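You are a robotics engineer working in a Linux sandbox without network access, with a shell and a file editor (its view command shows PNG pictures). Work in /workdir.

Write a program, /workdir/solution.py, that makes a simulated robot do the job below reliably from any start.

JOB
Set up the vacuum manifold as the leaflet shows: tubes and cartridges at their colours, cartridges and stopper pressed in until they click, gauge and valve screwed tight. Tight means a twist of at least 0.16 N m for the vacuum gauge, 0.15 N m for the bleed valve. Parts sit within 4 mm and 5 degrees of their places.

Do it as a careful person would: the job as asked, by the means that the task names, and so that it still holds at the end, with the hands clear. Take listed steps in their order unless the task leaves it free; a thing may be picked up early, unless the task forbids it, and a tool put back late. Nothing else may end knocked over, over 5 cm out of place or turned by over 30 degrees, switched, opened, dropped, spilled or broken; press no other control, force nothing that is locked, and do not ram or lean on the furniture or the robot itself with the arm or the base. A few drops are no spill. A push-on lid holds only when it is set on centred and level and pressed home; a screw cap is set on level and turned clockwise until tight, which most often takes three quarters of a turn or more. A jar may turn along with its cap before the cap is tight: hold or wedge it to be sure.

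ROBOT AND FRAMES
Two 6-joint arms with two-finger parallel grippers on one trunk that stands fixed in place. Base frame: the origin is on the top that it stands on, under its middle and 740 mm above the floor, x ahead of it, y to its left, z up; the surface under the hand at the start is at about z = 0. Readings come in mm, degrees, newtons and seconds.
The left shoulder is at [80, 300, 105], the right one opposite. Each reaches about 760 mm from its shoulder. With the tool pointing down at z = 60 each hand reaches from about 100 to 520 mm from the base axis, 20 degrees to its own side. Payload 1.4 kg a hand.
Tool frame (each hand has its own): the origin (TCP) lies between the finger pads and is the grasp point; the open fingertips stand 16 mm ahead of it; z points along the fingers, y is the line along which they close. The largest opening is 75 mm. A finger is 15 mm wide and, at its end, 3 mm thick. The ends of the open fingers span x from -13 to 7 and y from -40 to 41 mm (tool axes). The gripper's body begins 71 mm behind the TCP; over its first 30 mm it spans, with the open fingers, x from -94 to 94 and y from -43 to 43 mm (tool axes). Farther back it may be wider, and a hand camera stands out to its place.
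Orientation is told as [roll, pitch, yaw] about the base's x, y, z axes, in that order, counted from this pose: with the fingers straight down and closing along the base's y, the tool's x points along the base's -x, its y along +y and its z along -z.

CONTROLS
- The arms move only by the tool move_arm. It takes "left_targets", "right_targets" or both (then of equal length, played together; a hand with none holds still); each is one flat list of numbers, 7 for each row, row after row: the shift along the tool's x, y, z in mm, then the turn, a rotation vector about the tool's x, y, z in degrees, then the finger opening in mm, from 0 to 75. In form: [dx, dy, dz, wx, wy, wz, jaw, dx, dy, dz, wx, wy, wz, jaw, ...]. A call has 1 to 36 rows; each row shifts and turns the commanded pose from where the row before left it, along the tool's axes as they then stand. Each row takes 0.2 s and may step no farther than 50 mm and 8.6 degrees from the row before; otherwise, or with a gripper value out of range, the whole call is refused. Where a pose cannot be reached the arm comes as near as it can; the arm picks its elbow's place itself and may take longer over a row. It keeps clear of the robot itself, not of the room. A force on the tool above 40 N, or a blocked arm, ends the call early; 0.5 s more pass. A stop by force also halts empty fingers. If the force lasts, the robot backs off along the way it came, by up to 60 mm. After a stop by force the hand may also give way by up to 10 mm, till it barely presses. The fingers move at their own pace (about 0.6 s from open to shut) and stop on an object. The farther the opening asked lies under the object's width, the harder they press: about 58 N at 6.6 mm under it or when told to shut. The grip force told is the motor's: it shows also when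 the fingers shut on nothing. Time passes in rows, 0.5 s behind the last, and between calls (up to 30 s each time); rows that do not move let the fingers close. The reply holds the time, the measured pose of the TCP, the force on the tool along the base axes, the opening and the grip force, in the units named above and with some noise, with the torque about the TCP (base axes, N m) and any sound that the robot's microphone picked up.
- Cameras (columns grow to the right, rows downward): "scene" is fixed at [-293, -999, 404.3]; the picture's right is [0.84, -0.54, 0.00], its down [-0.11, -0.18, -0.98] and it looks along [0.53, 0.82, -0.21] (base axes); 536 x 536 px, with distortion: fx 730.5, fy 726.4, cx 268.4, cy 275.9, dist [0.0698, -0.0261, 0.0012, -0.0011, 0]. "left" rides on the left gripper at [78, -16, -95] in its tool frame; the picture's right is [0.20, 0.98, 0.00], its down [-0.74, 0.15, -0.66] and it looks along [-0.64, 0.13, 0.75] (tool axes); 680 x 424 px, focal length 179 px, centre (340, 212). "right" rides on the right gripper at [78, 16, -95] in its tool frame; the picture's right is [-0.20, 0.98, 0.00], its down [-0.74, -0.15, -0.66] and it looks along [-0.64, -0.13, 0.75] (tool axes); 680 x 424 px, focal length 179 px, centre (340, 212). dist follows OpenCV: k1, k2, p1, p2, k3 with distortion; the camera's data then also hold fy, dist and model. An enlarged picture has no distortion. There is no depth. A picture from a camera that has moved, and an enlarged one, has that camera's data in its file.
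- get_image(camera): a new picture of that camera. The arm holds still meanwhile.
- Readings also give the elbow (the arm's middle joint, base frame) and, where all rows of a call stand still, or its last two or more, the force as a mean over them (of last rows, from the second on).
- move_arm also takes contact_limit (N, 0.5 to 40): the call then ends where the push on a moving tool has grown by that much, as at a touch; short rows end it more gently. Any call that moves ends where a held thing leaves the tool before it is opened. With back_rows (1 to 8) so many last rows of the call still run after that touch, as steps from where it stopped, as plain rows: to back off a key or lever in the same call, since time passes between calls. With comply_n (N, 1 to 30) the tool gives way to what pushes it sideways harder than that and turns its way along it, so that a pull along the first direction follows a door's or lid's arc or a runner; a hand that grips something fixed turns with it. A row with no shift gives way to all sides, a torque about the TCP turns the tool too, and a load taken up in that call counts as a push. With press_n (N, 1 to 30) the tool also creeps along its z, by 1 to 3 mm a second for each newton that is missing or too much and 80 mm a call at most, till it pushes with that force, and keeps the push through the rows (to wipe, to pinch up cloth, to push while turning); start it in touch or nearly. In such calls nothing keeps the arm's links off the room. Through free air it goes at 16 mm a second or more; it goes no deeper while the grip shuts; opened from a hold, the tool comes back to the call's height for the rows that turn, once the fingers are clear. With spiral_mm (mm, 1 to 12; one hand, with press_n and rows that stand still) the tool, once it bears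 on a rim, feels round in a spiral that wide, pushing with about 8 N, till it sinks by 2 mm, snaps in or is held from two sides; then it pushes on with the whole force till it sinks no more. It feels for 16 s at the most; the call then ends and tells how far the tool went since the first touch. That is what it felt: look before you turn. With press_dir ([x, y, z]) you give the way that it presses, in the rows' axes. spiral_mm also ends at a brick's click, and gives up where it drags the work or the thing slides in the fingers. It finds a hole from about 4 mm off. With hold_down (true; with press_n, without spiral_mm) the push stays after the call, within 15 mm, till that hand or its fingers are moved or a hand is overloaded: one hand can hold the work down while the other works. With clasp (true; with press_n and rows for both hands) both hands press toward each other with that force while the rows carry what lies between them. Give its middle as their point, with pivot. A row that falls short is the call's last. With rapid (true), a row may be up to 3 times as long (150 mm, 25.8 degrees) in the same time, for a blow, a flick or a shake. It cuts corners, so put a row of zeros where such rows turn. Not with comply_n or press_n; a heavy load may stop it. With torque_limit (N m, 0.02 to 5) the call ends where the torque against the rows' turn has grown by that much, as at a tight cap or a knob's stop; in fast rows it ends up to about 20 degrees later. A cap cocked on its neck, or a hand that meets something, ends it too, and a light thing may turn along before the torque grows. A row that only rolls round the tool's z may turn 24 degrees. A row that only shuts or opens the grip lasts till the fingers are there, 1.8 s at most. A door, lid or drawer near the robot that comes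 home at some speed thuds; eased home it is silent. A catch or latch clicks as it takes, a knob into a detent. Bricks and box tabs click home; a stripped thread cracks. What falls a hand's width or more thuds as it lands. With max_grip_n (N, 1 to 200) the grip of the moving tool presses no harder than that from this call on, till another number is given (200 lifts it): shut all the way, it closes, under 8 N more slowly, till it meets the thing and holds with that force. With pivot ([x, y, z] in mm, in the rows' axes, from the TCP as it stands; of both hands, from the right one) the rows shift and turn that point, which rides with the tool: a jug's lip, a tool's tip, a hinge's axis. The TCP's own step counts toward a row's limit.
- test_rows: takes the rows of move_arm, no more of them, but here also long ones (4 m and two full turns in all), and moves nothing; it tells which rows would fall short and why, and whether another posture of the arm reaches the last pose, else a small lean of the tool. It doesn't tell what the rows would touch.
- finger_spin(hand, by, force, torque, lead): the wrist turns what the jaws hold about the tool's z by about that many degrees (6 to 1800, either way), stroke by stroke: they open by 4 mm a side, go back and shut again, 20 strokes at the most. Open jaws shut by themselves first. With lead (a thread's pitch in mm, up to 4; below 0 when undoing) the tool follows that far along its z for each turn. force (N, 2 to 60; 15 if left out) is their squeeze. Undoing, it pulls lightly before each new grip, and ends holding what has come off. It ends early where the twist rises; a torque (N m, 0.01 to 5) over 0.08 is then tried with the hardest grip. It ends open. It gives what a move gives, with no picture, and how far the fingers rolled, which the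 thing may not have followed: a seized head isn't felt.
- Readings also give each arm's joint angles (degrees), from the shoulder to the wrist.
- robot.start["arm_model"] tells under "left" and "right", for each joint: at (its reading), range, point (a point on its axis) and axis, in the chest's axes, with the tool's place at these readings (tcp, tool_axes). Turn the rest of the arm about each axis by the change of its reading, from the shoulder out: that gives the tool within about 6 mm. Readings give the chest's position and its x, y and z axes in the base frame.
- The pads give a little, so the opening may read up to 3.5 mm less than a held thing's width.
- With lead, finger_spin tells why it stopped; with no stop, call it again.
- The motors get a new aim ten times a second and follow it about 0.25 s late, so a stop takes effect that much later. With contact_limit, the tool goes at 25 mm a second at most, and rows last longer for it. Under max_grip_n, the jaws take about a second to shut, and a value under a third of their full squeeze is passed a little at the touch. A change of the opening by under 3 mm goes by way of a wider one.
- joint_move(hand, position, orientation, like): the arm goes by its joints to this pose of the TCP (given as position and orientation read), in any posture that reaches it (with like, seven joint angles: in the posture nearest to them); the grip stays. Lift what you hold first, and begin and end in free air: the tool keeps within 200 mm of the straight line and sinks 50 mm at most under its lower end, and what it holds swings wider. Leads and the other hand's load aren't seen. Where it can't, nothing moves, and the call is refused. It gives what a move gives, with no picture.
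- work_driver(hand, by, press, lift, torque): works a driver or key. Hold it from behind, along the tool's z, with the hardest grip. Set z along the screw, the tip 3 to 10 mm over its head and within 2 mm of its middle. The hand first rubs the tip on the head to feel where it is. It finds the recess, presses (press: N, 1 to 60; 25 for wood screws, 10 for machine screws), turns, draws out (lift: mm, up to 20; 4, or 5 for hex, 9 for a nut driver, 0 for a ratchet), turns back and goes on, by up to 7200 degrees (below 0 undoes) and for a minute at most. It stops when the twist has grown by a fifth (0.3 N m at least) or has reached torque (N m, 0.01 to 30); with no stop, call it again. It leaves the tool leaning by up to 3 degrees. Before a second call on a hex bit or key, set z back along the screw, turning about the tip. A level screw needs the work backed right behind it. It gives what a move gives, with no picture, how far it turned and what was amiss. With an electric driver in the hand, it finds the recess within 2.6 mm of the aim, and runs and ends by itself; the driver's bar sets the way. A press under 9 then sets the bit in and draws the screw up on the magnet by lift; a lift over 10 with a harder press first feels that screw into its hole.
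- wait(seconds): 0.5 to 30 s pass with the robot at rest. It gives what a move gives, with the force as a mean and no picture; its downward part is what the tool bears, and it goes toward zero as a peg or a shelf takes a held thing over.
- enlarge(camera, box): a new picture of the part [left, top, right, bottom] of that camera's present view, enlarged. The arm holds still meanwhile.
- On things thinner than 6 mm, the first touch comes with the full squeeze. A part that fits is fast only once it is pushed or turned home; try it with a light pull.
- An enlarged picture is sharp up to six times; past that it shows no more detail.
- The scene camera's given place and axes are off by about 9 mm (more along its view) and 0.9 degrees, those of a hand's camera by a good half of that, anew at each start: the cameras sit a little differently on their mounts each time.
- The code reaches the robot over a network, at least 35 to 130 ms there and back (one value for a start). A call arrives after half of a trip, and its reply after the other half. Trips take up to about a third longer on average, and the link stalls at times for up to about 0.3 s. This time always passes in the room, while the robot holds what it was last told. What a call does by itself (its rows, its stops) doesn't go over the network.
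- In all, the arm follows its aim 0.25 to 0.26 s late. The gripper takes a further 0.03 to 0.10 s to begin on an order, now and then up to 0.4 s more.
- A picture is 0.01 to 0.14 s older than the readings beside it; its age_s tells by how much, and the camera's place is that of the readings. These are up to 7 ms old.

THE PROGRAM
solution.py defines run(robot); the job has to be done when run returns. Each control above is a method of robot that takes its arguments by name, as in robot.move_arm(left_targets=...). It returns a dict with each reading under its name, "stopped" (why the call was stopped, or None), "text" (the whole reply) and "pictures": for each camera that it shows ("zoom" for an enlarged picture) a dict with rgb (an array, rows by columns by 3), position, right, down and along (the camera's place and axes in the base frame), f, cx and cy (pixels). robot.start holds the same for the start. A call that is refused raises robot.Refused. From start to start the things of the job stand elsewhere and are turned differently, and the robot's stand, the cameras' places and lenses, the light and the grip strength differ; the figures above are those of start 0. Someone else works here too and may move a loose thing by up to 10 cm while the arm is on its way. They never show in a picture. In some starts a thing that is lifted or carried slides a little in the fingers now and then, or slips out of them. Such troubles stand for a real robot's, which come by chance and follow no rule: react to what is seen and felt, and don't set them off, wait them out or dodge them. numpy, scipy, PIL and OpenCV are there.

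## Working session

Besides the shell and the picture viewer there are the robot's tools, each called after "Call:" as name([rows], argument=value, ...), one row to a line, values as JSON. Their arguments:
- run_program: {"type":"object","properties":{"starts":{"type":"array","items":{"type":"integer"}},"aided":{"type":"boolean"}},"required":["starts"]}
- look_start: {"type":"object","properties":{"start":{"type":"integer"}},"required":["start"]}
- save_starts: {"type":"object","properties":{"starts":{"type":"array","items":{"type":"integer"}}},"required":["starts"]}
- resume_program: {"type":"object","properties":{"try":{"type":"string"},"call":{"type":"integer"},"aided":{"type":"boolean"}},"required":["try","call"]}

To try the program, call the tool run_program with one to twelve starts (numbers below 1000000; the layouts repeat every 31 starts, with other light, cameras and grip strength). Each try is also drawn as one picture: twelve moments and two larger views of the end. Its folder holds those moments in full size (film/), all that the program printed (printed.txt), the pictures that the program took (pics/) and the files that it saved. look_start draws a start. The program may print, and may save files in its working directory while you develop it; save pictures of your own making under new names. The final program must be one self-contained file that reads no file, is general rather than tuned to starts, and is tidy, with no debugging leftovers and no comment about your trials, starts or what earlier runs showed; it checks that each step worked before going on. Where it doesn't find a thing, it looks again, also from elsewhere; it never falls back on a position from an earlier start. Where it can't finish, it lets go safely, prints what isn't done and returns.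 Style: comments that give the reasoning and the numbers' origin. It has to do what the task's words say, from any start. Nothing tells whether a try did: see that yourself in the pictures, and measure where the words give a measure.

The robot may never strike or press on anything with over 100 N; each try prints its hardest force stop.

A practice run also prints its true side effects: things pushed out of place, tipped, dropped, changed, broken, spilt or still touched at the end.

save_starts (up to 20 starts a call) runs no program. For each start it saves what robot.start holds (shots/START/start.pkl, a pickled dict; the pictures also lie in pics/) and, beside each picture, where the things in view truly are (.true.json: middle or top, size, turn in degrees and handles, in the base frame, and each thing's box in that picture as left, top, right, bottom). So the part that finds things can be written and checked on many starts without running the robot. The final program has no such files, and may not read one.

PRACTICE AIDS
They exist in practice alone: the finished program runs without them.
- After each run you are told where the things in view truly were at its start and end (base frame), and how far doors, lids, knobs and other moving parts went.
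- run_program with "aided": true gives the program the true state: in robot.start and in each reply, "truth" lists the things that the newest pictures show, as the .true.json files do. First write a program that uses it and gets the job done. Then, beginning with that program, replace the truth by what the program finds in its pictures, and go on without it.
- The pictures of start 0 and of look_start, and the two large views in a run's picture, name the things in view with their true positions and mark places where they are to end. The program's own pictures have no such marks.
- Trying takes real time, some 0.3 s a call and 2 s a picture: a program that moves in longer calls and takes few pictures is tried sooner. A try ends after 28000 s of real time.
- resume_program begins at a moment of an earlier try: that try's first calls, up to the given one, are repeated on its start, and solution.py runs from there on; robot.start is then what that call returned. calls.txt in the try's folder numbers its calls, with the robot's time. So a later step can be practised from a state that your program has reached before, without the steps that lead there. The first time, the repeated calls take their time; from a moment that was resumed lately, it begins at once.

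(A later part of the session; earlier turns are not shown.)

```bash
                shots.append(self.screen(arm.zoom(bounds(model, guess), 10)))
                self.spot_landmarks(arm, shots[:0])
            self.recalibrate(shots)
            fit = refine(model, shots, guess, guess, sigmas(6, 6, 0.5, 0.1, 0.1, 3), reaches=(12, 9, 6, 4, 3, 2, 2))
            for shot in shots:  #dbg
                self.show("tank", model, shot, fit)  #dbg
            if fit.good > 0.5:
                self.room.things.append(Thing("tank", model, levelled(fit.pose, 0)))
                return

    # Looking around

    def look_at(self, arm, points, reach, avoid=()):
        """Takes the camera to about reach mm from the points, with them in view, away from earlier places."""
        middle = points.mean(0)
        r = arm.random.uniform(-1, 1, (6, 4000))
        rays = unit(np.c_[r[0], r[1], -0.45 - 0.6 * abs(r[2])])
        aims = unit(np.c_[1.0 * r[3], -0.68 + 0.33 * r[4], np.ones(4000)])  # above the fingers in the picture
        spins = Rotation.from_rotvec(rays * np.pi * r[5, :, None]) * Rotation.from_rotvec(
            unit(np.cross(aims, rays)) * np.radians(angle_between(aims, rays))[:, None])
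        ranges = reach * arm.random.uniform(0.8, 2.2, 4000)
        cameras = frame(spins.as_matrix(), middle - rays * ranges[:, None])
        q = inverse(arm.side, cameras @ inv(arm.eye))
        score = -ranges / reach - 0.8 * rays[:, 2] - norm((q - arm.q) * JOINT_REACH, axis=1) / 2000
        for place in avoid:
            score += np.minimum(angle_between(place - middle, -rays), 35) / 25
        order = np.flatnonzero(margin(q) > 6)
        order = order[np.argsort(-score[order])][:150]
        load = None if arm.held is None else put(arm.grip, shell(arm.held.model))
        if len(order):
            order = order[arm.clearance(cameras[order] @ inv(arm.eye), arm.width, load) > ROOMY + 5]
        screens = [hull(put(inv(arm.eye), piece)) for piece in hand_pieces(arm.width)]
        solids = [planes @ inv(t.pose) for t in self.room.things if t.landmark is not None for planes in t.model.solids]
        for k in order[:40]:
            local = put(inv(cameras[k]), points)
            seen = (abs(local[:, :2]) < local[:, 2:] * (1.8, 1.12)).all(1) & ~hidden(local, np.zeros(3), screens, -3.0)
            score[k] += 5 * (seen & ~hidden(points, cameras[k, :3, 3], solids, 2.0)).mean()
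        for k in sorted(order[:40], key=lambda k: -score[k])[:3]:
            try:
                return arm.travel(q[k])
            except Trouble:
                continue
        raise Trouble("no place to look from")

    def survey(self):
        """Looks over the whole table with both hands. Returns the enlarged pictures."""
        self.overview, tiles = [], []
        for turn_number in range(max(map(len, LOOKOUTS.values()))):
            for arm in self.arms:
                for q in LOOKOUTS[arm.side][turn_number:turn_number + 1]:
                    q = vec(*q)
                    if arm.held is not None or arm.clearance(forward(arm.side, q[None]), 0)[0] < ROOMY:
                        continue
                    arm.jaw = 0.0
                    try:
                        arm.travel(q)
                    except Trouble:
                        continue
                    wide = arm.picture()
                    wide.robot = arm.robot_mask(wide)
                    bare = wide.mask("table") & ~wide.robot
                    shots = [arm.picture(box) for box in TILES if bare[box[1]:box[3], box[0]:box[2]].mean() > 0.06]
                    for shot in shots:
                        shot.robot = arm.robot_mask(shot)
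                    self.spot_landmarks(arm, [wide] + shots)
                    self.overview.append(wide)
                    tiles += shots
                    for shot in shots:
                        shot.cache.clear()
            if turn_number >= 1 and self.calibration.sightings:
                self.recalibrate(self.overview + tiles)
                self.room.chart(self.overview)
        return tiles

    # Small things

    def missing(self):
        return [key for key, (_, count) in PARTS.items() if len(self.room.of_kind(*key)) < count]

    def holes(self, kind):
        """Where parts of a kind can stand before they are used: (fixture, pose, depth)."""
        stand, block = self.room.one("stand"), self.room.one("block")
        if kind in ("tube", "cartridge"):
            return [(stand, stand.pose @ slide(x, 24 if kind == "tube" else -24, STAND_FLOOR), STAND_TOP - STAND_FLOOR)
                    for x in STAND_HOLES] if stand else []
        if block is None:
            return []
        if kind in ("gauge", "valve"):
            return [(block, block.pose @ slide(x, y, BLOCK_TOP - 10), 10.0) for x, y in block.model.holes]
        return [(block, block.pose @ slide(x, y, BLOCK_TOP - 19), 19.0) for (x, y, _), _ in block.model.marks]

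    def support(self, point):
        """Height of what lies under a point."""
        for kind, top in (("block", BLOCK_TOP), ("stand", STAND_TOP), ("lid", LID_TOP), ("rack", RACK_TOP)):
            for thing in self.room.of_kind(kind):
                if (abs(put(inv(thing.pose), point))[:2] < thing.model.bulk[0][1][:2]).all():
                    return thing.pose[2, 3] + top
        return 0.0

    def seeds(self, shots):
        """Patches of the missing parts' paints that no known thing explains: [paint, place, views]."""
        paints = {paint for key in self.missing() for paint, _ in PARTS[key][0].seeds}
        known = [put(t.pose, p) for t in self.room.things if t.kind not in ("block", "stand", "tank")
                 for p in t.model.pieces]
        fixtures = [put(t.pose, t.model.pieces[0]) for t in self.room.things if t.kind in ("block", "stand")]
        seeds = []
        for shot in shots:
            explained = shot.robot | silhouette(shot, known, 3)
            ground = (shot.mask("table") | silhouette(shot, fixtures, 2)).astype("f")
            ground = cv2.blur(ground, (int(shot.f / 6),) * 2)
            for paint in paints:
                for uv, area in zip(*shot.blobs(paint, 8)):
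                    place = shot.on_plane(uv, 12)
                    place = shot.on_plane(uv, 12 + self.support(shot.on_plane(uv, 32)))
                    size = area * (put(inv(shot.cam), place)[2] / shot.f) ** 2
                    if (50 < size < (4500 if paint == "black" else 1900) and not shot.sample(explained, uv)
                            and shot.sample(ground, uv) > 0.4 and norm(place - shot.cam[:3, 3]) < 2.2 * shot.cam[2, 3]
                            and (self.room.walls[:, :2] @ place[:2] + self.room.walls[:, 2]).max() < 0):
                        same = [s for s in seeds if s[0] == paint and norm(s[1] - place) < 17]
                        if same:
                            same[0][1] += (place - same[0][1]) / (same[0][2] + 1)
                            same[0][2] += 1
                        else:
                            seeds.append([paint, place, 1])
            shot.cache.clear()
        return sorted(seeds, key=lambda s: -s[2])

    def identify(self, shot, key, place=None):
        """Seeks a part in a picture: standing in a hole, or lying near the place. Returns it or None."""
        model, found = PARTS[key][0], []
        for fixture, pose, depth in self.holes(key[0]):
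            if shot.sees(put(pose, [(0, 0, model.length * 0.7)]), 10)[0] and (
                    paint_score(model, shot, pose) > 0.3 if model.paints else True):
                found.append((fit_part(model, shot, [pose], 4), fixture, depth))
        if place is not None:
            paint, z = model.seeds[0]
            uv, area = shot.blobs(paint, 0.15 * (shot.f / 30) ** 2 / 9)
            gaps = norm(shot.on_plane(uv, place[2]) - place, axis=1)
            for k in [k for k in np.argsort(-area) if gaps[k] < 30][:2]:
                guesses = []
                for rest in model.rests:
                    spot = put(rest, (0, 0, z))
                    at = shot.on_plane(uv[k], spot[2] + self.support(shot.on_plane(uv[k], place[2])))
                    yaws = np.arange(0, 360, 12 if abs(rest[2, 2]) < 0.9 else 360)
                    guesses += list(slide(at) @ turn(Z, yaws) @ slide(-spot) @ rest)
                guesses = np.array(guesses)
                if model.paints:
                    guesses = guesses[np.argsort(-paint_score(model, shot, guesses))[:14]]
                found.append((fit_part(model, shot, guesses, 9, loose=2), None, 0.0))
        for fit, fixture, depth in sorted(found, key=lambda f: -f[0].good - 0.5 * f[0].paint)[:1]:
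            self.show(f"{key}", model, shot, fit)  #dbg
            middle = put(fit.pose, (0, 0, model.length / 2))
            if convincing(fit) and all(norm(put(t.pose, (0, 0, model.length / 2)) - middle) > 10
                                       for t in self.room.of_kind(key[0])):
                thing = Thing(key[0], model, fit.pose, key[1])
                thing.seat, thing.depth = fixture, depth
                return thing
        return None

    def inspect(self, place, keys, spread, lying, views=1):
        """Looks closely at a place for the missing parts among keys."""
        free = [a for a in self.arms if a.held is None] or self.arms
        arm, before = min(free, key=lambda a: norm(place - arm_base(a.side))), []
        points = place + corners((-spread, -spread, 0), (spread, spread, 15))
        for _ in range(views):
            if not set(keys) & set(self.missing()):
                return
            eye = (arm.tool @ arm.eye)[:3, 3]
            if before or self.in_view(arm, points) < 1 or norm(eye - place) > min(330, 1.3 * eye[2]):
                try:
                    self.look_at(arm, points, 200, before)
                except Trouble:
                    return
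            shot = arm.zoom(points, 5)
            before.append(shot.cam[:3, 3])
            for key in keys:
                thing = self.identify(shot, key, place if lying else None) if key in self.missing() else None
                if thing is not None:
                    self.room.things.append(thing)
                    if lying:
                        return

    def find_parts(self, shots, views):
        """Looks into the fixtures' holes, then at each patch that could be a missing part."""
        for kinds, height in ((("tube",), 80), (("cartridge",), 55), (("gauge", "valve"), 30)):
            holes = [pose[:3, 3] + height * Z for _, pose, _ in self.holes(kinds[0])]
            keys = [key for key in PARTS if key[0] in kinds]
            for group in (holes[:3], holes[3:]):
                if group:
                    self.inspect(np.mean(group, 0), keys, 62, False, views)
        for paint, place, count in self.seeds(shots):
            keys = [key for key in self.missing() if PARTS[key][0].seeds[0][0] == paint]
            taken = bulk_distance(place[None], np.zeros(1), [b for t in self.room.things if t.kind not in LANDMARKS
                                                             for b in t.bulk()])[0] < 4
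            print("seed", paint, place.round(), count, "taken" if taken else "", len(keys))  #dbg
            if keys and not taken and min(norm(place - arm_base(a.side)) for a in self.arms) < 740:
                self.inspect(place, keys[::-1], 60, True, views)

    def find_all(self):
        """Surveys the table until everything is found, each time from more sides."""
        for views in (1, 2, 3):
            tiles = self.survey()
            if self.room.one("tank") is None and self.calibration.sightings:
                self.find_tank()
            self.find_parts(tiles, views)
            self.recalibrate(self.overview)
            self.room.chart(self.overview)
            if not self.missing() and all(self.room.one(kind) for kind in LANDMARKS):
                return
            print("missing", self.missing(), [k for k in LANDMARKS if not self.room.one(k)])  #dbg
            return  #dbg
E
cat > y_dev.py <<'E'
import pickle, time, os, sys
np.set_printoptions(precision=1, suppress=True, linewidth=200)
DEV = {"n": 0, "calls": 0, "t0": time.process_time(), "shots": [], "verbose": False}


def _log(self, shot, picture):
    DEV["n"] += 1
    shot.number = DEV["n"]
    os.makedirs("log", exist_ok=True)
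    meta = {k: v for k, v in picture.items() if k != "rgb"}
    pickle.dump(dict(meta=meta, side=shot.side, q=shot.q, cam=shot.cam, gains=shot.gains, screens=shot.screens, eye=self.eye, tool=self.tool,
                     width=self.width, other=self.other.q, png=cv2.imencode(".png", picture["rgb"])[1]), open(f"log/{shot.number:04d}.pkl", "wb"))


def _note(self, reply, options):
    DEV["last"] = reply
    if reply["stopped"] or DEV["verbose"] or "reach" in reply["text"]:
        keep = [l for l in reply["text"].split("\n") if not l.startswith(("left_", "right_", "chest", "time"))]
        print(f"   [{reply['time']:.0f}s {self.name} {options}] F", self.force, "w", self.width, " | ".join(keep)[:400])


def _show(self, name, model, shot, fit):
    im = np.ascontiguousarray(shot.rgb[..., ::-1])
    points, uv, normals = outline(model, shot, fit.pose)
    if len(points):
        e, g = snap(shot.layer(model.layer), uv, normals, 2)
        for p, a, b in zip(uv, e, g):
            cv2.circle(im, tuple((p * 16).round().astype(int).tolist()), 14, (0, 255, 0) if abs(a) < 1 and b > model.faint else (0, 0, 255), -1, cv2.LINE_AA, 4)
    text = f"{shot.number} {name} g{fit.good:.2f} n{fit.count} p{getattr(fit, 'paint', 0):.2f}"
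    cv2.putText(im, text, (4, 20), 0, .7, (0, 255, 255), 2)
    os.makedirs("fit", exist_ok=True)
    cv2.imwrite(f"fit/{shot.number:04d}_{''.join(c for c in name if c.isalnum())}.jpg", im)
    print("  fit", text, fit.pose[:3, 3])


Arm.log, Arm.note, Finder.show = _log, _note, _show


class Counted:
    def __init__(self, robot):
        self.robot, self.start, self.Refused = robot, robot.start, robot.Refused

    def __getattr__(self, name):
        def call(**kw):
            DEV["calls"] += 1
            return getattr(self.robot, name)(**kw)
        return call


def dump(job, name):
    robots = [a.robot for a in job.arms]
    for a in job.arms:
        a.robot = None
    for s in job.finder.overview:
        s.cache.clear()
    import copyreg, io
    class P(pickle.Pickler):
        def reducer_override(self, o):
            if type(o).__name__ in CLASSES and not isinstance(o, type):
                return (str, (type(o).__name__,), None) if False else (_blank, (type(o).__name__,), o.__dict__)
            return NotImplemented
        def persistent_id(self, o):
            return "blank" if o is _blank else MODELS.get(id(o))
    with open(f"{name}.pkl", "wb") as f:
        P(f).dump((job, DEV["calls"], DEV["n"]))
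    for a, r in zip(job.arms, robots):
        a.robot = r
    print(f"CHECKPOINT {name} call {DEV['calls']} cpu {time.process_time() - DEV['t0']:.0f}")


def _blank(name):
    return object.__new__(globals()[name])


CLASSES = ("Job", "Arm", "Finder", "Room", "Thing", "Calibration", "Shot", "Fit", "Model")
MODELS = {**{id(m): f"L{k}" for k, m in LANDMARKS.items()}, **{id(m): f"P{k}" for k, (m, _) in PARTS.items()}}


def load(path):
    table = {"blank": _blank, **{f"L{k}": m for k, m in LANDMARKS.items()}, **{f"P{k}": m for k, (m, _) in PARTS.items()}}
    class U(pickle.Unpickler):
        def persistent_load(self, key):
            return table[key]
    return U(open(path, "rb")).load()
E
cat > h_job.py <<'E'
class Job:
    def __init__(self, robot):
        self.room, self.calibration = Room(), Calibration()
        self.arms = [Arm(robot, name, self.room, self.calibration) for name in ("left", "right")]
        self.arms[0].other, self.arms[1].other = self.arms[1], self.arms[0]
        self.finder = Finder(self.arms, self.room, self.calibration)

    def prepare(self):
        """Draws the arms in, measures the cameras on their mounts and finds everything."""
        for arm in self.arms:
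            arm.jaw = 75.0
            arm.travel(PARK)
            for change in (0, 25, -25):
                if change:
                    arm.travel(PARK + (0, 0, 0, -12, change, change))
                if arm.find_fingers():
                    break
        self.finder.find_all()
E
cat > z_dev.py <<'E'
def run(robot):
    job = Job(Counted(robot))
    try:
        job.prepare()
    finally:
        for t in job.room.things:
            c = put(t.pose, (0, 0, getattr(t.model, "length", 0) / 2))
            print("THING", t.name, c, "yaw", round(heading(t.pose[:3, 0]), 1), "axis", t.pose[:3, 2].round(2).tolist())
        for s in (1, -1):
            x = job.calibration.terms[s]
            print("TERMS", x[:6], x[6:10].round(2).tolist(), x[10:13], np.degrees(x[13:15]).round(2).tolist(), x[15:18], np.degrees(x[18:]))
        if job.calibration.sightings:
            print("ERR", job.calibration.solve())
        for a in job.arms:
            print("TIP", log6(a.tip)[:3], np.degrees(log6(a.tip)[3:]))
        dump(job, "found")
E
cd /workdir; python3 dev/build.py run; python3 -c "
import sys;sys.path.insert(0,'dev');import sol;print(len(sol.hand_balls(1,30)[0]))"; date
```

```text
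157
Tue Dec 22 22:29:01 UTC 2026
```

Call:
run_program(starts=[10])

```text
start 10: the program ran to its end; ended at 515 s after 334 calls; force stops 2, the hardest at 48 N; side effects: ro bucket0 tipped; ro bucket0 was pushed out of place; ro bucket1 was pushed out of place; ro bucket2 was pushed out of place; picture: runs/012_start10/film.png
truly, at the start (base frame, mm): collection rack middle [222.0, 436.0, 53.0], turned -1.0 degrees; manifold lid middle [431.0, 519.0, 22.0], turned 79.0 degrees; red collection tube middle [458.0, -169.0, 54.0], turned -86.0 degrees; stopcock middle [255.0, -50.0, 6.0], turned 106.0 degrees; yellow collection tube middle [464.0, -257.0, 54.0], turned -86.0 degrees; stopcock middle [461.0, -334.0, 6.0], turned 132.0 degrees; green collection tube middle [452.0, -81.0, 54.0], turned -86.0 degrees; stopcock middle [166.0, -280.0, 6.0], turned 93.0 degrees; blue collection tube middle [461.0, -213.0, 54.0], turned -86.0 degrees; stopcock middle [227.0, 122.0, 6.0], turned 76.0 degrees; purple collection tube middle [455.0, -125.0, 54.0], turned -86.0 degrees; stopcock middle [534.0, -214.0, 6.0], turned 27.0 degrees; red cartridge middle [413.0, -216.0, 42.0], turned 94.0 degrees; yellow cartridge middle [356.0, -85.0, 9.0], turned -176.0 degrees; green cartridge middle [379.0, -314.0, 9.0], turned -139.0 degrees; blue cartridge middle [407.0, -128.0, 42.0], turned 94.0 degrees
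truly, at the end (base frame, mm): collection rack middle [222.0, 436.0, 53.0], turned -1.0 degrees; manifold lid middle [431.0, 519.0, 22.0], turned 79.0 degrees; red collection tube middle [537.0, -226.0, 54.0], turned -77.0 degrees; stopcock middle [255.0, -50.0, 6.0], turned 106.0 degrees; yellow collection tube middle [572.0, -307.0, 54.0], turned -77.0 degrees; stopcock middle [461.0, -334.0, 6.0], turned 132.0 degrees; green collection tube middle [501.0, -146.0, 54.0], turned -70.0 degrees; stopcock middle [166.0, -280.0, 6.0], turned 93.0 degrees; blue collection tube middle [556.0, -267.0, 54.0], turned -79.0 degrees; stopcock middle [227.0, 122.0, 6.0], turned 76.0 degrees; purple collection tube middle [519.0, -186.0, 54.0], turned -77.0 degrees; red cartridge middle [513.0, -287.0, 42.0], turned 104.0 degrees; yellow cartridge middle [356.0, -85.0, 9.0], turned -176.0 degrees; green cartridge middle [379.0, -314.0, 9.0], turned -139.0 degrees; blue cartridge middle [475.0, -207.0, 42.0], turned 107.0 degrees; purple cartridge middle [359.0, -204.0, 9.0], turned 178.0 degrees
d white [ 350. -890.   12.] 1  0
seed purple [477. -82.  12.] 1  1
seed blue [ 481. -189.   12.] 1  1
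seed red [ 479. -136.   12.] 1  1
seed black [ 316. -181.   12.] 1  1
seed black [ 329. -119.   12.] 1  1
seed black [242.  93.  12.] 1  1
seed white [ 490. -234.   12.] 1  0
seed green [475. -28.  12.] 1  1
seed yellow [ 482. -242.   12.] 1  2
seed black [ 344. -731.   12.] 1  1
  fit 195 ('stopper', None) g0.27 n178 p0.47 [ 347.9 -727.5    7.9]
seed black [ 71. 185.  12.] 1  1
seed white [203. 114.  12.] 1  0
seed black [453. 675.  12.] 1  1
seed white [397. -76.  12.] 1  0
seed white [375. -37.  12.] 1  0
seed white [285. 106.  12.] 1  0
seed white [273.  93.  12.] 1  0
seed white [137. 236.  12.] 1  0
seed white [113. 194.  12.] 1  0
seed white [112. 121.  12.] 1  0
missing [('tube', 'red'), ('tube', 'yellow'), ('tube', 'green'), ('tube', 'blue'), ('tube', 'purple'), ('valve', None), ('stopper', None)] []
THING block [ 261.7 -186.1    0.8] yaw -92.5 axis [0.0, 0.0, 1.0]
THING stand [ 422.7 -180.2    0.5] yaw -87.4 axis [0.0, 0.0, 1.0]
THING lid [433.7 509.2  -0.7] yaw 78.1 axis [0.0, 0.0, 1.0]
THING rack [223.  430.5  -0.7] yaw -2.5 axis [0.0, 0.0, 1.0]
THING tank [321.5 102.1   0. ] yaw -91.3 axis [0.0, 0.0, 1.0]
THING red cartridge [ 402.1 -226.3   42.9] yaw -87.4 axis [-0.0, -0.01, 1.0]
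THING blue cartridge [ 398.3 -139.    42.4] yaw -87.4 axis [-0.01, -0.01, 1.0]
THING gauge [ 288.  -143.    40.2] yaw -92.5 axis [0.0, -0.03, 1.0]
THING stopcock [222.1 117.2   5.4] yaw 76.7 axis [0.97, -0.26, -0.0]
THING yellow cartridge [346.6 -97.1   8.7] yaw 89.3 axis [-0.05, 1.0, 0.05]
THING purple cartridge [ 346.4 -213.6    8.5] yaw 86.2 axis [0.05, 1.0, 0.03]
THING stopcock [ 521.5 -228.6    5.3] yaw 24.2 axis [0.43, -0.9, 0.0]
THING green cartridge [ 363.  -323.8    7.4] yaw 130.6 axis [-0.64, 0.77, 0.04]
THING stopcock [249.1 -57.2   7.6] yaw 103.5 axis [0.97, 0.26, 0.0]
THING stopcock [ 152.5 -282.8    6.5] yaw 90.1 axis [1.0, 0.04, 0.01]
THING stopcock [ 447.9 -346.4    5.1] yaw 130.2 axis [0.76, 0.65, 0.0]
TERMS [ 0.6  0.1  0.1 -0.8 -1.5 -0.4] [0.04, 0.06, 0.26, 0.36] [-4.   0.5 -0.9] [0.19, -0.89] [-2.5 -0.5 -7.7] [-0.2 -0.5 -0.3]
TERMS [-2.  -0.4  1.   2.4 -1.7 -3.1] [0.06, 0.05, 0.26, 0.48] [ 4.  -0.5 -1.8] [0.08, -1.04] [2.  0.4 3.6] [-0.3 -0.2 -0.3]
ERR [1.2 2.8 3.  1.6 3.7 1.5 1.4 4.4 3.3 1.6 1.9 1.8 1.8 3.6 3.1 2.1 1.2 1.8 1.3 1.6 1.6 1.5]
TIP [-1.7 -0.7 -0.9] [-0.  -0.   0.2]
TIP [-0.9 -1.3  0. ] [ 0.5 -0.  -0.1]
CHECKPOINT found call 334 cpu 42
```

```bash
cd /workdir; grep -v '^seed\|^THING\|^TERMS' runs/012_start10/printed.txt | cut -c1-260 | head -90
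```

```text
left fingers 0.92 [2.9 0.3 6.5]
right fingers 0.93 [-1.6  0.2 -2.8]
  fit 6 block g0.92 n379 p0.00 [ 267.5 -179.7  -12.6]
  fit 11 stand g0.82 n321 p0.00 [ 432.  -177.5    2.7]
  fit 12 block g0.93 n308 p0.00 [ 266.6 -176.6    2.9]
  fit 25 lid g1.00 n586 p0.00 [448.9 508.8   0.4]
  fit 26 rack g0.90 n634 p0.00 [232.7 436.3  -0.2]
  fit 27 stand g0.80 n440 p0.00 [ 433.2 -175.2    2.4]
  fit 33 stand g0.86 n592 p0.00 [ 444.2 -160.3   18.8]
  fit 38 stand g0.91 n629 p0.00 [ 428.4 -180.     8.5]
  fit 39 block g0.94 n462 p0.00 [ 263.6 -184.4    0.9]
  fit 44 rack g0.52 n397 p0.00 [227.6 431.9   2.2]
  fit 49 lid g1.00 n524 p0.00 [434.3 510.9  -2.2]
  fit 50 stand g0.77 n391 p0.00 [ 423.8 -178.1    1.4]
  fit 63 stand g0.76 n629 p0.00 [ 426.9 -184.9   -0.8]
  fit 64 block g0.97 n378 p0.00 [ 262.2 -186.5    0.8]
  fit 69 lid g0.99 n547 p0.00 [434.4 510.1   0.4]
  fit 70 rack g0.98 n385 p0.00 [222.5 430.4  -0.2]
  fit 72 lid g1.00 n586 p0.00 [436.2 508.1  -1.3]
  fit 73 rack g0.88 n408 p0.00 [223.9 431.1  -0.9]
  fit 74 stand g0.78 n601 p0.00 [ 421.9 -180.     0.1]
  fit 76 stand g0.78 n456 p0.00 [ 422.5 -181.7    0.9]
  fit 77 block g0.90 n453 p0.00 [ 261.6 -186.3    0.5]
  fit 79 stand g0.83 n629 p0.00 [ 422.8 -180.4    1. ]
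  fit 80 block g0.95 n290 p0.00 [ 261.6 -186.3    0.6]
  fit 71 tank g0.56 n1272 p0.00 [321.5 102.1  -2.9]
  fit 75 tank g0.56 n1272 p0.00 [321.5 102.1  -2.9]
  fit 78 tank g0.56 n1272 p0.00 [321.5 102.1  -2.9]
  fit 82 ('tube', 'red') g0.74 n259 p0.50 [ 446.3 -178.1    4.2]
  fit 83 ('cartridge', 'red') g0.70 n244 p0.45 [ 398.5 -138.9    4.5]
  fit 83 ('cartridge', 'yellow') g0.70 n244 p0.45 [ 398.5 -138.9    4.5]
  fit 83 ('cartridge', 'green') g0.70 n244 p0.45 [ 398.5 -138.9    4.5]
  fit 83 ('cartridge', 'blue') g0.70 n244 p0.50 [ 398.5 -138.9    4.5]
  fit 83 ('cartridge', 'purple') g0.70 n244 p0.45 [ 398.5 -138.9    4.5]
  fit 84 ('cartridge', 'red') g0.73 n257 p0.72 [ 402.3 -225.9    4.9]
  fit 84 ('cartridge', 'yellow') g0.73 n257 p0.50 [ 402.3 -225.9    4.9]
  fit 84 ('cartridge', 'green') g0.73 n257 p0.50 [ 402.3 -225.9    4.9]
  fit 84 ('cartridge', 'blue') g0.67 n278 p0.80 [ 398.5 -138.6    4.4]
  fit 84 ('cartridge', 'purple') g0.73 n257 p0.50 [ 402.3 -225.9    4.9]
  fit 85 ('gauge', None) g0.74 n292 p1.00 [ 287.9 -142.2   13.2]
  fit 85 ('valve', None) g0.46 n141 p1.00 [ 283.6 -233.9   14.1]
  fit 86 ('stopcock', None) g0.91 n237 p0.80 [198.5 123.5   5.5]
  fit 87 ('stopper', None) g0.17 n177 p0.50 [401.1 -58.3  43.9]
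  fit 88 ('valve', None) g0.19 n296 p0.32 [366.7 -78.2  12.2]
  fit 88 ('cartridge', 'yellow') g0.78 n325 p1.00 [ 348.5 -135.     7. ]
  fit 89 ('cartridge', 'purple') g0.78 n317 p0.97 [ 344.6 -251.6    7.4]
   [144s right {}] F [-4.   3.   9.2] w 0.1 right joints allow a turn about the tool's z of: [60.0, -40.0] | stops so far: 1, the hardest at 48 N | stopped in row 3 (right hand): the force on the tool passed its limit at 48 N (the readings are from after the s
  fit 90 ('stopper', None) g0.45 n172 p1.00 [ 544.5 -374.1    7.6]
  fit 91 ('stopcock', None) g0.89 n213 p1.00 [ 511.  -206.4    5.2]
  fit 92 ('cartridge', 'green') g0.72 n313 p1.00 [ 387.2 -353.1    5.8]
  fit 93 ('stopper', None) g0.52 n169 p0.00 [ 370.7 -330.5    8.1]
  fit 94 ('stopper', None) g0.33 n174 p0.03 [ 515.3 -201.6    7.4]
  fit 95 ('stopper', None) g0.24 n177 p0.33 [ 380.4 -192.1   44.4]
  fit 97 ('stopper', None) g0.46 n170 p0.12 [250.3 -25.8   8.4]
  fit 98 ('stopcock', None) g0.89 n231 p0.82 [225.4 -63.6   7.5]
  fit 99 ('stopper', None) g0.42 n175 p0.28 [ 477.7 -675.9    7.9]
  fit 100 ('stopper', None) g0.32 n171 p0.12 [ 196.2 -281.3    7.6]
  fit 101 ('stopcock', None) g0.84 n210 p1.00 [ 128.  -283.7    6.3]
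  fit 102 ('valve', None) g0.52 n230 p0.98 [ 285.8 -229.7   14. ]
  fit 102 ('tube', 'yellow') g0.49 n263 p0.95 [ 294.6 -306.8   33.1]
  fit 105 ('stopcock', None) g0.81 n223 p1.00 [ 429.4 -362.4    5. ]
  fit 106 ('stopper', None) g0.48 n148 p1.00 [ 310.3 -201.4    7.8]
  fit 108 ('stopper', None) g0.28 n174 p0.50 [219.  -71.5   7.7]
  fit 109 ('stopper', None) g0.45 n177 p0.12 [513.5 278.7   7.8]
  fit 111 ('stopper', None) g0.37 n170 p0.95 [ 519.7 -631.3    8. ]
  fit 114 ('stopper', None) g0.26 n173 p0.07 [ 518.3 -432.2    7.7]
  fit 115 ('stopper', None) g0.41 n168 p0.45 [ 193.8 -649.9    7.8]
  fit 116 ('stopper', None) g0.28 n154 p0.12 [727.2 289.1   7.5]
  fit 117 ('stopper', None) g0.14 n176 p0.25 [ 372.7 -246.6   44.1]
  fit 118 ('stopper', None) g0.32 n179 p0.53 [201.9 127.2   7.4]
  fit 119 ('stopper', None) g0.39 n172 p0.33 [ 520.7 -150.9    7.8]
  fit 121 ('tube', 'red') g0.20 n264 p0.95 [ 259.8 -725.5    7.6]
   [283s right {}] F [ 9.  -2.8  2.3] w 0.1 right joints allow a turn about the tool's z of: [180.0, -60.0] | stops so far: 2, the hardest at 48 N | stopped in row 15 (right hand): the force on the tool passed its limit at 40 N (the readings are from after the
  fit 123 ('stopper', None) g0.30 n164 p0.68 [ 352.6 -719.8    8.1]
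  fit 127 ('stopper', None) g0.40 n173 p0.90 [ 507.1 -140.3    7.9]
  fit 128 ('tube', 'green') g0.29 n269 p0.90 [ 512.7 -114.7    8.7]
  fit 134 ('stopper', None) g0.25 n175 p0.05 [ 519.5 -243.8    7.7]
  fit 135 ('stopper', None) g0.22 n65 p0.76 [ 424.7 -103.6   44.5]
  fit 136 ('stopper', None) g0.33 n164 p0.33 [  81.  -244.7    8. ]
  fit 138 ('stopper', None) g0.38 n170 p0.62 [ 278.2 -130.7   32.1]
  fit 143 ('stopper', None) g0.42 n177 p0.35 [ 543.9 -677.7    7.7]
  fit 147 ('stopper', None) g0.33 n175 p0.00 [575.6 281.9   7.7]
  fit 150 ('stopper', None) g0.15 n171 p0.55 [ 526.8 -224.6    8.1]
  fit 151 ('stopper', None) g0.20 n171 p0.23 [ 434.  -232.9   44.4]
  fit 152 ('stopper', None) g0.38 n169 p0.90 [ 527.7 -314.7    7.9]
  fit 154 ('stopper', None) g0.26 n178 p0.17 [ 424.5 -347.7    8. ]
  fit 161 ('stopper', None) g0.60 n47 p0.00 [ 497.7 -107.4    7.7]
  fit 165 ('stopper', None) g0.29 n173 p0.00 [315.6 -69.1  33.1]
  fit 166 ('stopper', None) g0.47 n173 p0.93 [ 115.9 -352.     7. ]
  fit 174 ('stopper', None) g0.34 n169 p0.40 [ 338.1 -277.6    7.4]
```

View /workdir/runs/012_start10/film.png

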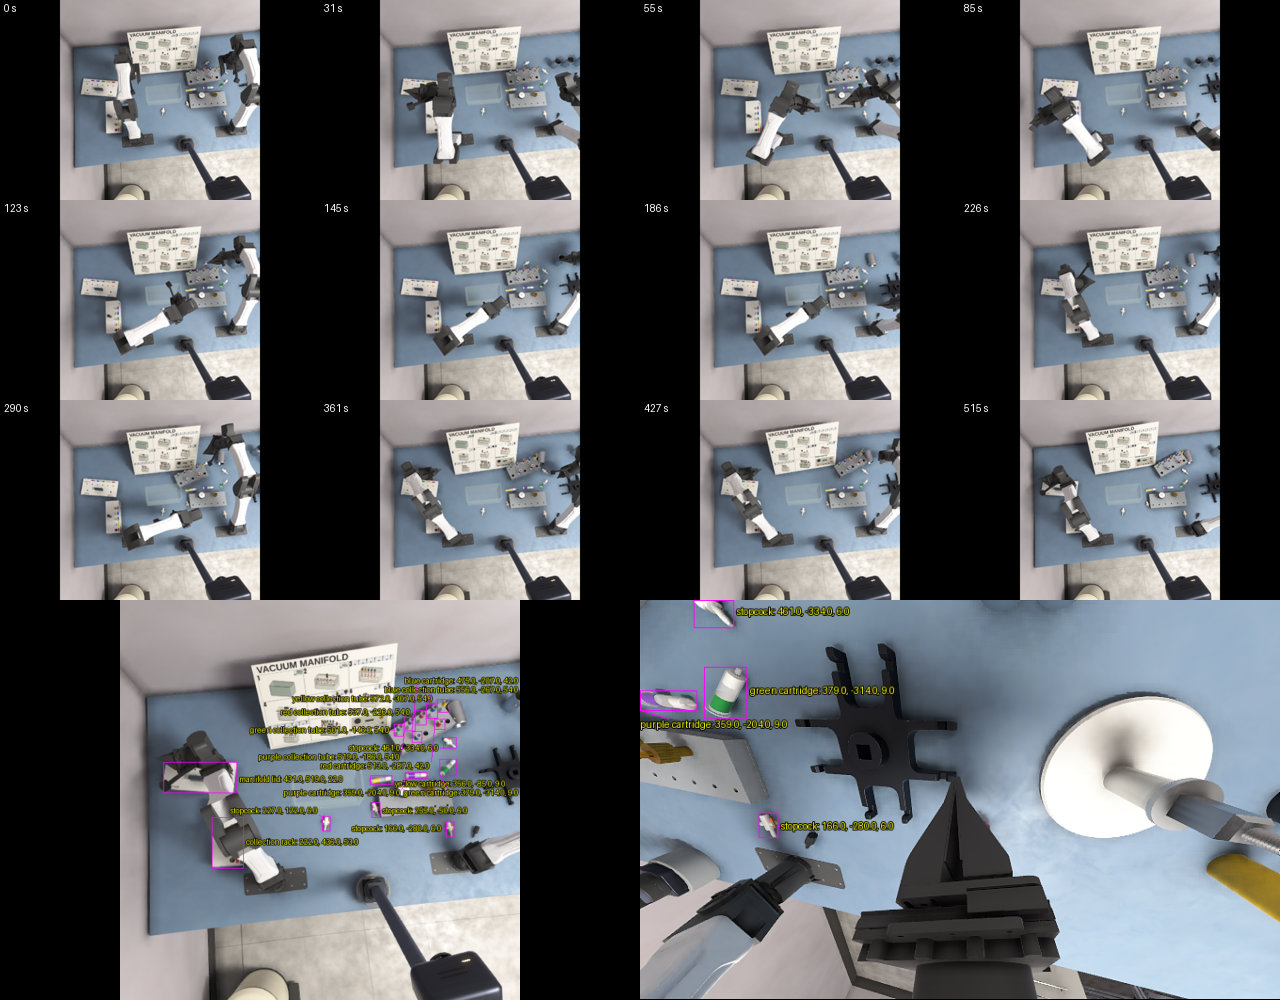

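```bash
cd /workdir; wc -l src/*; cat dev/build.py; cat src/a_geo.py
```

```text
  212 src/a_geo.py
  289 src/b_vision.py
  180 src/c_parts.py
  101 src/d_calib.py
  177 src/e_room.py
  255 src/f_arm.py
  428 src/g_find.py
   18 src/h_job.py
   84 src/y_dev.py
   16 src/z_dev.py
 1760 total
import glob,sys,re
final='final' in sys.argv
out=[]
for f in sorted(glob.glob('/workdir/src/[a-z]_*.py')):
    if final and f.endswith('_dev.py'):continue
    t=open(f).read()
    if final:t=''.join(l for l in t.splitlines(True) if '#dbg' not in l)
    out.append(t.strip('\n')+'\n')
s='\n\n'.join(out)
open('/workdir/dev/sol.py','w').write(s)
if final or 'run' in sys.argv:open('/workdir/solution.py','w').write(s)
"""Sets up the vacuum manifold: rack, tubes, lid, gauge, valve, stopcocks, stopper, cartridges.

Everything is found with the two hand cameras, by fitting outlines of the parts to the pictures.
The large parts double as landmarks from which the errors of the arms' readings are estimated.
Lengths are mm, angles degrees, poses 4x4 matrices in the base frame.
"""
import heapq
import itertools
import math

import cv2
import numpy as np
from scipy import ndimage
from scipy.spatial import ConvexHull
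from scipy.spatial.transform import Rotation

cv2.setNumThreads(1)

# ---------------------------------------------------------------------------------------------
# Geometry. Most helpers also take stacks of poses.

X, Y, Z = np.eye(3)
EYE = np.eye(4)
norm = np.linalg.norm


def vec(*values):
    return np.array(values, float)


def unit(v):
    return v / np.maximum(norm(v, axis=-1, keepdims=True), 1e-12)


def frame(rotation, position):
    pose = np.zeros(np.broadcast_shapes(np.shape(rotation)[:-2], np.shape(position)[:-1]) + (4, 4))
    pose[..., :3, :3], pose[..., :3, 3], pose[..., 3, 3] = rotation, position, 1
    return pose


def slide(*offset):
    """Translation, by a vector or by three numbers."""
    return frame(np.eye(3), offset[0] if len(offset) == 1 else offset)


def turn(axis, angle, centre=None):
    """Rotation about a unit axis through the origin or the given centre."""
    k, a = np.cross(np.eye(3), axis), np.radians(angle)[..., None, None]
    pose = frame(np.eye(3) + np.sin(a) * k + (1 - np.cos(a)) * (k @ k), np.zeros(3))
    return pose if centre is None else slide(centre) @ pose @ slide(-centre)


def inv(pose):
    back = np.swapaxes(pose[..., :3, :3], -1, -2)
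    return frame(back, -(back @ pose[..., :3, 3:])[..., 0])


def put(pose, points):
    """One point or a list of points, carried by a pose."""
    points = np.asarray(points, float)
    if points.ndim == 1:
        return pose[..., :3, :3] @ points + pose[..., :3, 3]
    return points @ np.swapaxes(pose[..., :3, :3], -1, -2) + pose[..., None, :3, 3]


def exp6(x):
    """Pose from a shift and a rotation vector (radians)."""
    return frame(Rotation.from_rotvec(np.array(x, float)[..., 3:]).as_matrix(), x[..., :3])


def log6(pose):
    return np.concatenate([pose[..., :3, 3], Rotation.from_matrix(pose[..., :3, :3]).as_rotvec()], -1)


def adjoint(pose):
    """Carries small motions (shift, rotation) from the pose's own frame to the outer one."""
    out, r = np.zeros(pose.shape[:-2] + (6, 6)), pose[..., :3, :3]
    out[..., :3, :3] = out[..., 3:, 3:] = r
    out[..., :3, 3:] = np.cross(pose[..., :3, 3:], r, axis=-2)
    return out


def sigmas(*values):
    """Three lengths and three angles as a vector in mm and radians."""
    return np.r_[values[:3], np.radians(values[3:])]


def angle_between(a, b):
    return np.degrees(np.arccos(np.clip((unit(a) * unit(b)).sum(-1), -1, 1)))


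def wrap(angle):
    return (angle + 180) % 360 - 180


def heading(v):
    return math.degrees(math.atan2(v[1], v[0]))


def upright(x, y, z, yaw):
    return slide(x, y, z) @ turn(Z, yaw)


def levelled(pose, z):
    """The upright pose at height z that is nearest to the given one."""
    return upright(pose[0, 3], pose[1, 3], z, heading(pose[:3, 0]))


def align(a, b):
    """The smallest rotation that takes direction a to direction b."""
    return turn(unit(np.cross(a, b)), angle_between(a, b))


def between(a, b, count):
    """Poses on the straight way from a (left out) to b."""
    t = np.arange(1, count + 1)[:, None] / count
    spin = Rotation.from_rotvec(t * log6(inv(a) @ b)[3:]).as_matrix()
    return frame(a[:3, :3] @ spin, a[:3, 3] + t * (b[:3, 3] - a[:3, 3]))


def distance(a, b):
    """How far apart two poses are: mm, degrees."""
    x = log6(inv(a) @ b)
    return norm(x[..., :3], axis=-1), np.degrees(norm(x[..., 3:], axis=-1))


def corners(lo, hi):
    return np.array(list(itertools.product(*zip(lo, hi))), float)


def hull(points):
    """Outward planes (normal, offset) of the convex hull."""
    return np.unique(ConvexHull(points).equations.round(5), axis=0)


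def hidden(points, eye, solids, shrink=0.25):
    """Which points have one of the convex solids between them and the eye."""
    out = np.zeros(len(points), bool)
    for planes in solids:
        a = points @ planes[:, :3].T + planes[:, 3] + shrink
        b = (eye - points) @ planes[:, :3].T
        t = -a / np.where(abs(b) < 1e-9, 1e-9, b)
        out |= np.maximum(np.where(b < 0, t, 0).max(1), 0) < np.minimum(np.where(b >= 0, t, 1).min(1), 1)
    return out


# ---------------------------------------------------------------------------------------------
# Arm kinematics. Link lengths and joint ranges are those of the robot's arm_model.
# side is +1 for the left arm and -1 for the right, which is its mirror image.

JOINT_LOW = vec(-148, -88, 2, -88, 2, -118)
JOINT_HIGH = vec(173, 118, 175, 88, 178, 118)
UPPER_ARM, FOREARM, FOREARM_RISE, WRIST = 264.0, 245.0, 60.0, 74.0
FLANGE_TO_TOOL = slide(166.3, 0, -43.96) @ turn(Y, 90)
TOOL_DOWN = turn(Y, 180)


def arm_base(side):
    return vec(60, 300 * side, 105)


def joint_axes(side):
    """Each joint's axis in the frame of the link that it moves."""
    return [-side * Z, Y, Y, Y, side * Z, -side * X]


def links(side, q):
    """Frames of the six links, each with its origin on its joint, and of the tool."""
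    offsets = [arm_base(side), (20, 0, 0), (0, 0, UPPER_ARM), (FOREARM, 0, FOREARM_RISE), (WRIST, 0, 0), (0, 0, 0)]
    angles = np.moveaxis(q - vec(0, 0, 90, 0, 90, 0), -1, 0)
    frames = [EYE]
    for offset, axis, angle in zip(offsets, joint_axes(side), angles):
        frames.append(frames[-1] @ slide(offset) @ turn(axis, angle))
    return frames[1:] + [frames[-1] @ FLANGE_TO_TOOL]


def forward(side, q):
    return links(side, q)[6]


def inverse(side, pose):
    """Joint angles (elbow up) for a tool pose; NaN beyond the arm's length."""
    flange = pose @ inv(FLANGE_TO_TOOL)
    w = flange[..., :3, 3] - arm_base(side)
    swing = np.arctan2(w[..., 1], w[..., 0])
    r = turn(Z, -np.degrees(swing)) @ flange
    pitch = np.arctan2(-r[..., 2, 0], r[..., 0, 0])
    pitch = np.where(pitch < -2, pitch + 2 * np.pi, pitch)
    out = np.hypot(w[..., 0], w[..., 1]) - 20 - WRIST * np.cos(pitch)
    up = w[..., 2] + WRIST * np.sin(pitch)
    length = math.hypot(FOREARM, FOREARM_RISE)
    cosine = (out ** 2 + up ** 2 - UPPER_ARM ** 2 - length ** 2) / (2 * UPPER_ARM * length)
    bend = np.arccos(np.where(abs(cosine) <= 1, cosine, np.nan))
    shoulder = np.arctan2(out, up) - np.arctan2(length * np.sin(bend), UPPER_ARM + length * np.cos(bend))
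    elbow = bend + math.atan2(FOREARM_RISE, FOREARM)
    return np.degrees(np.stack([-side * swing, shoulder, elbow, pitch - shoulder - elbow + np.pi / 2,
                                side * np.arcsin(np.clip(r[..., 1, 0], -1, 1)) + np.pi / 2,
                                -side * np.arctan2(-r[..., 1, 2], r[..., 1, 1])], -1))


def margin(q):
    """Degrees to the nearest joint limit. The elbow also keeps off its stretched position (13.8)."""
    low = np.maximum(JOINT_LOW, vec(-148, -88, 22, -88, 12, -118))
    high = np.minimum(JOINT_HIGH, vec(173, 118, 175, 88, 168, 118))
    return np.nan_to_num(np.minimum(q - low, high - q).min(-1), nan=-99)


def nominal_camera(side):
    """Pose of the hand's camera in the tool frame, from the robot's description."""
    u, _, v = np.linalg.svd(np.array([[0.203 * side, 0.9792, 0], [-0.7384, 0.153 * side, -0.6568],
                                      [-0.6432, 0.1332 * side, 0.7541]]).T)
    return frame(u @ v, (78.3, -16.3 * side, -94.7))
```

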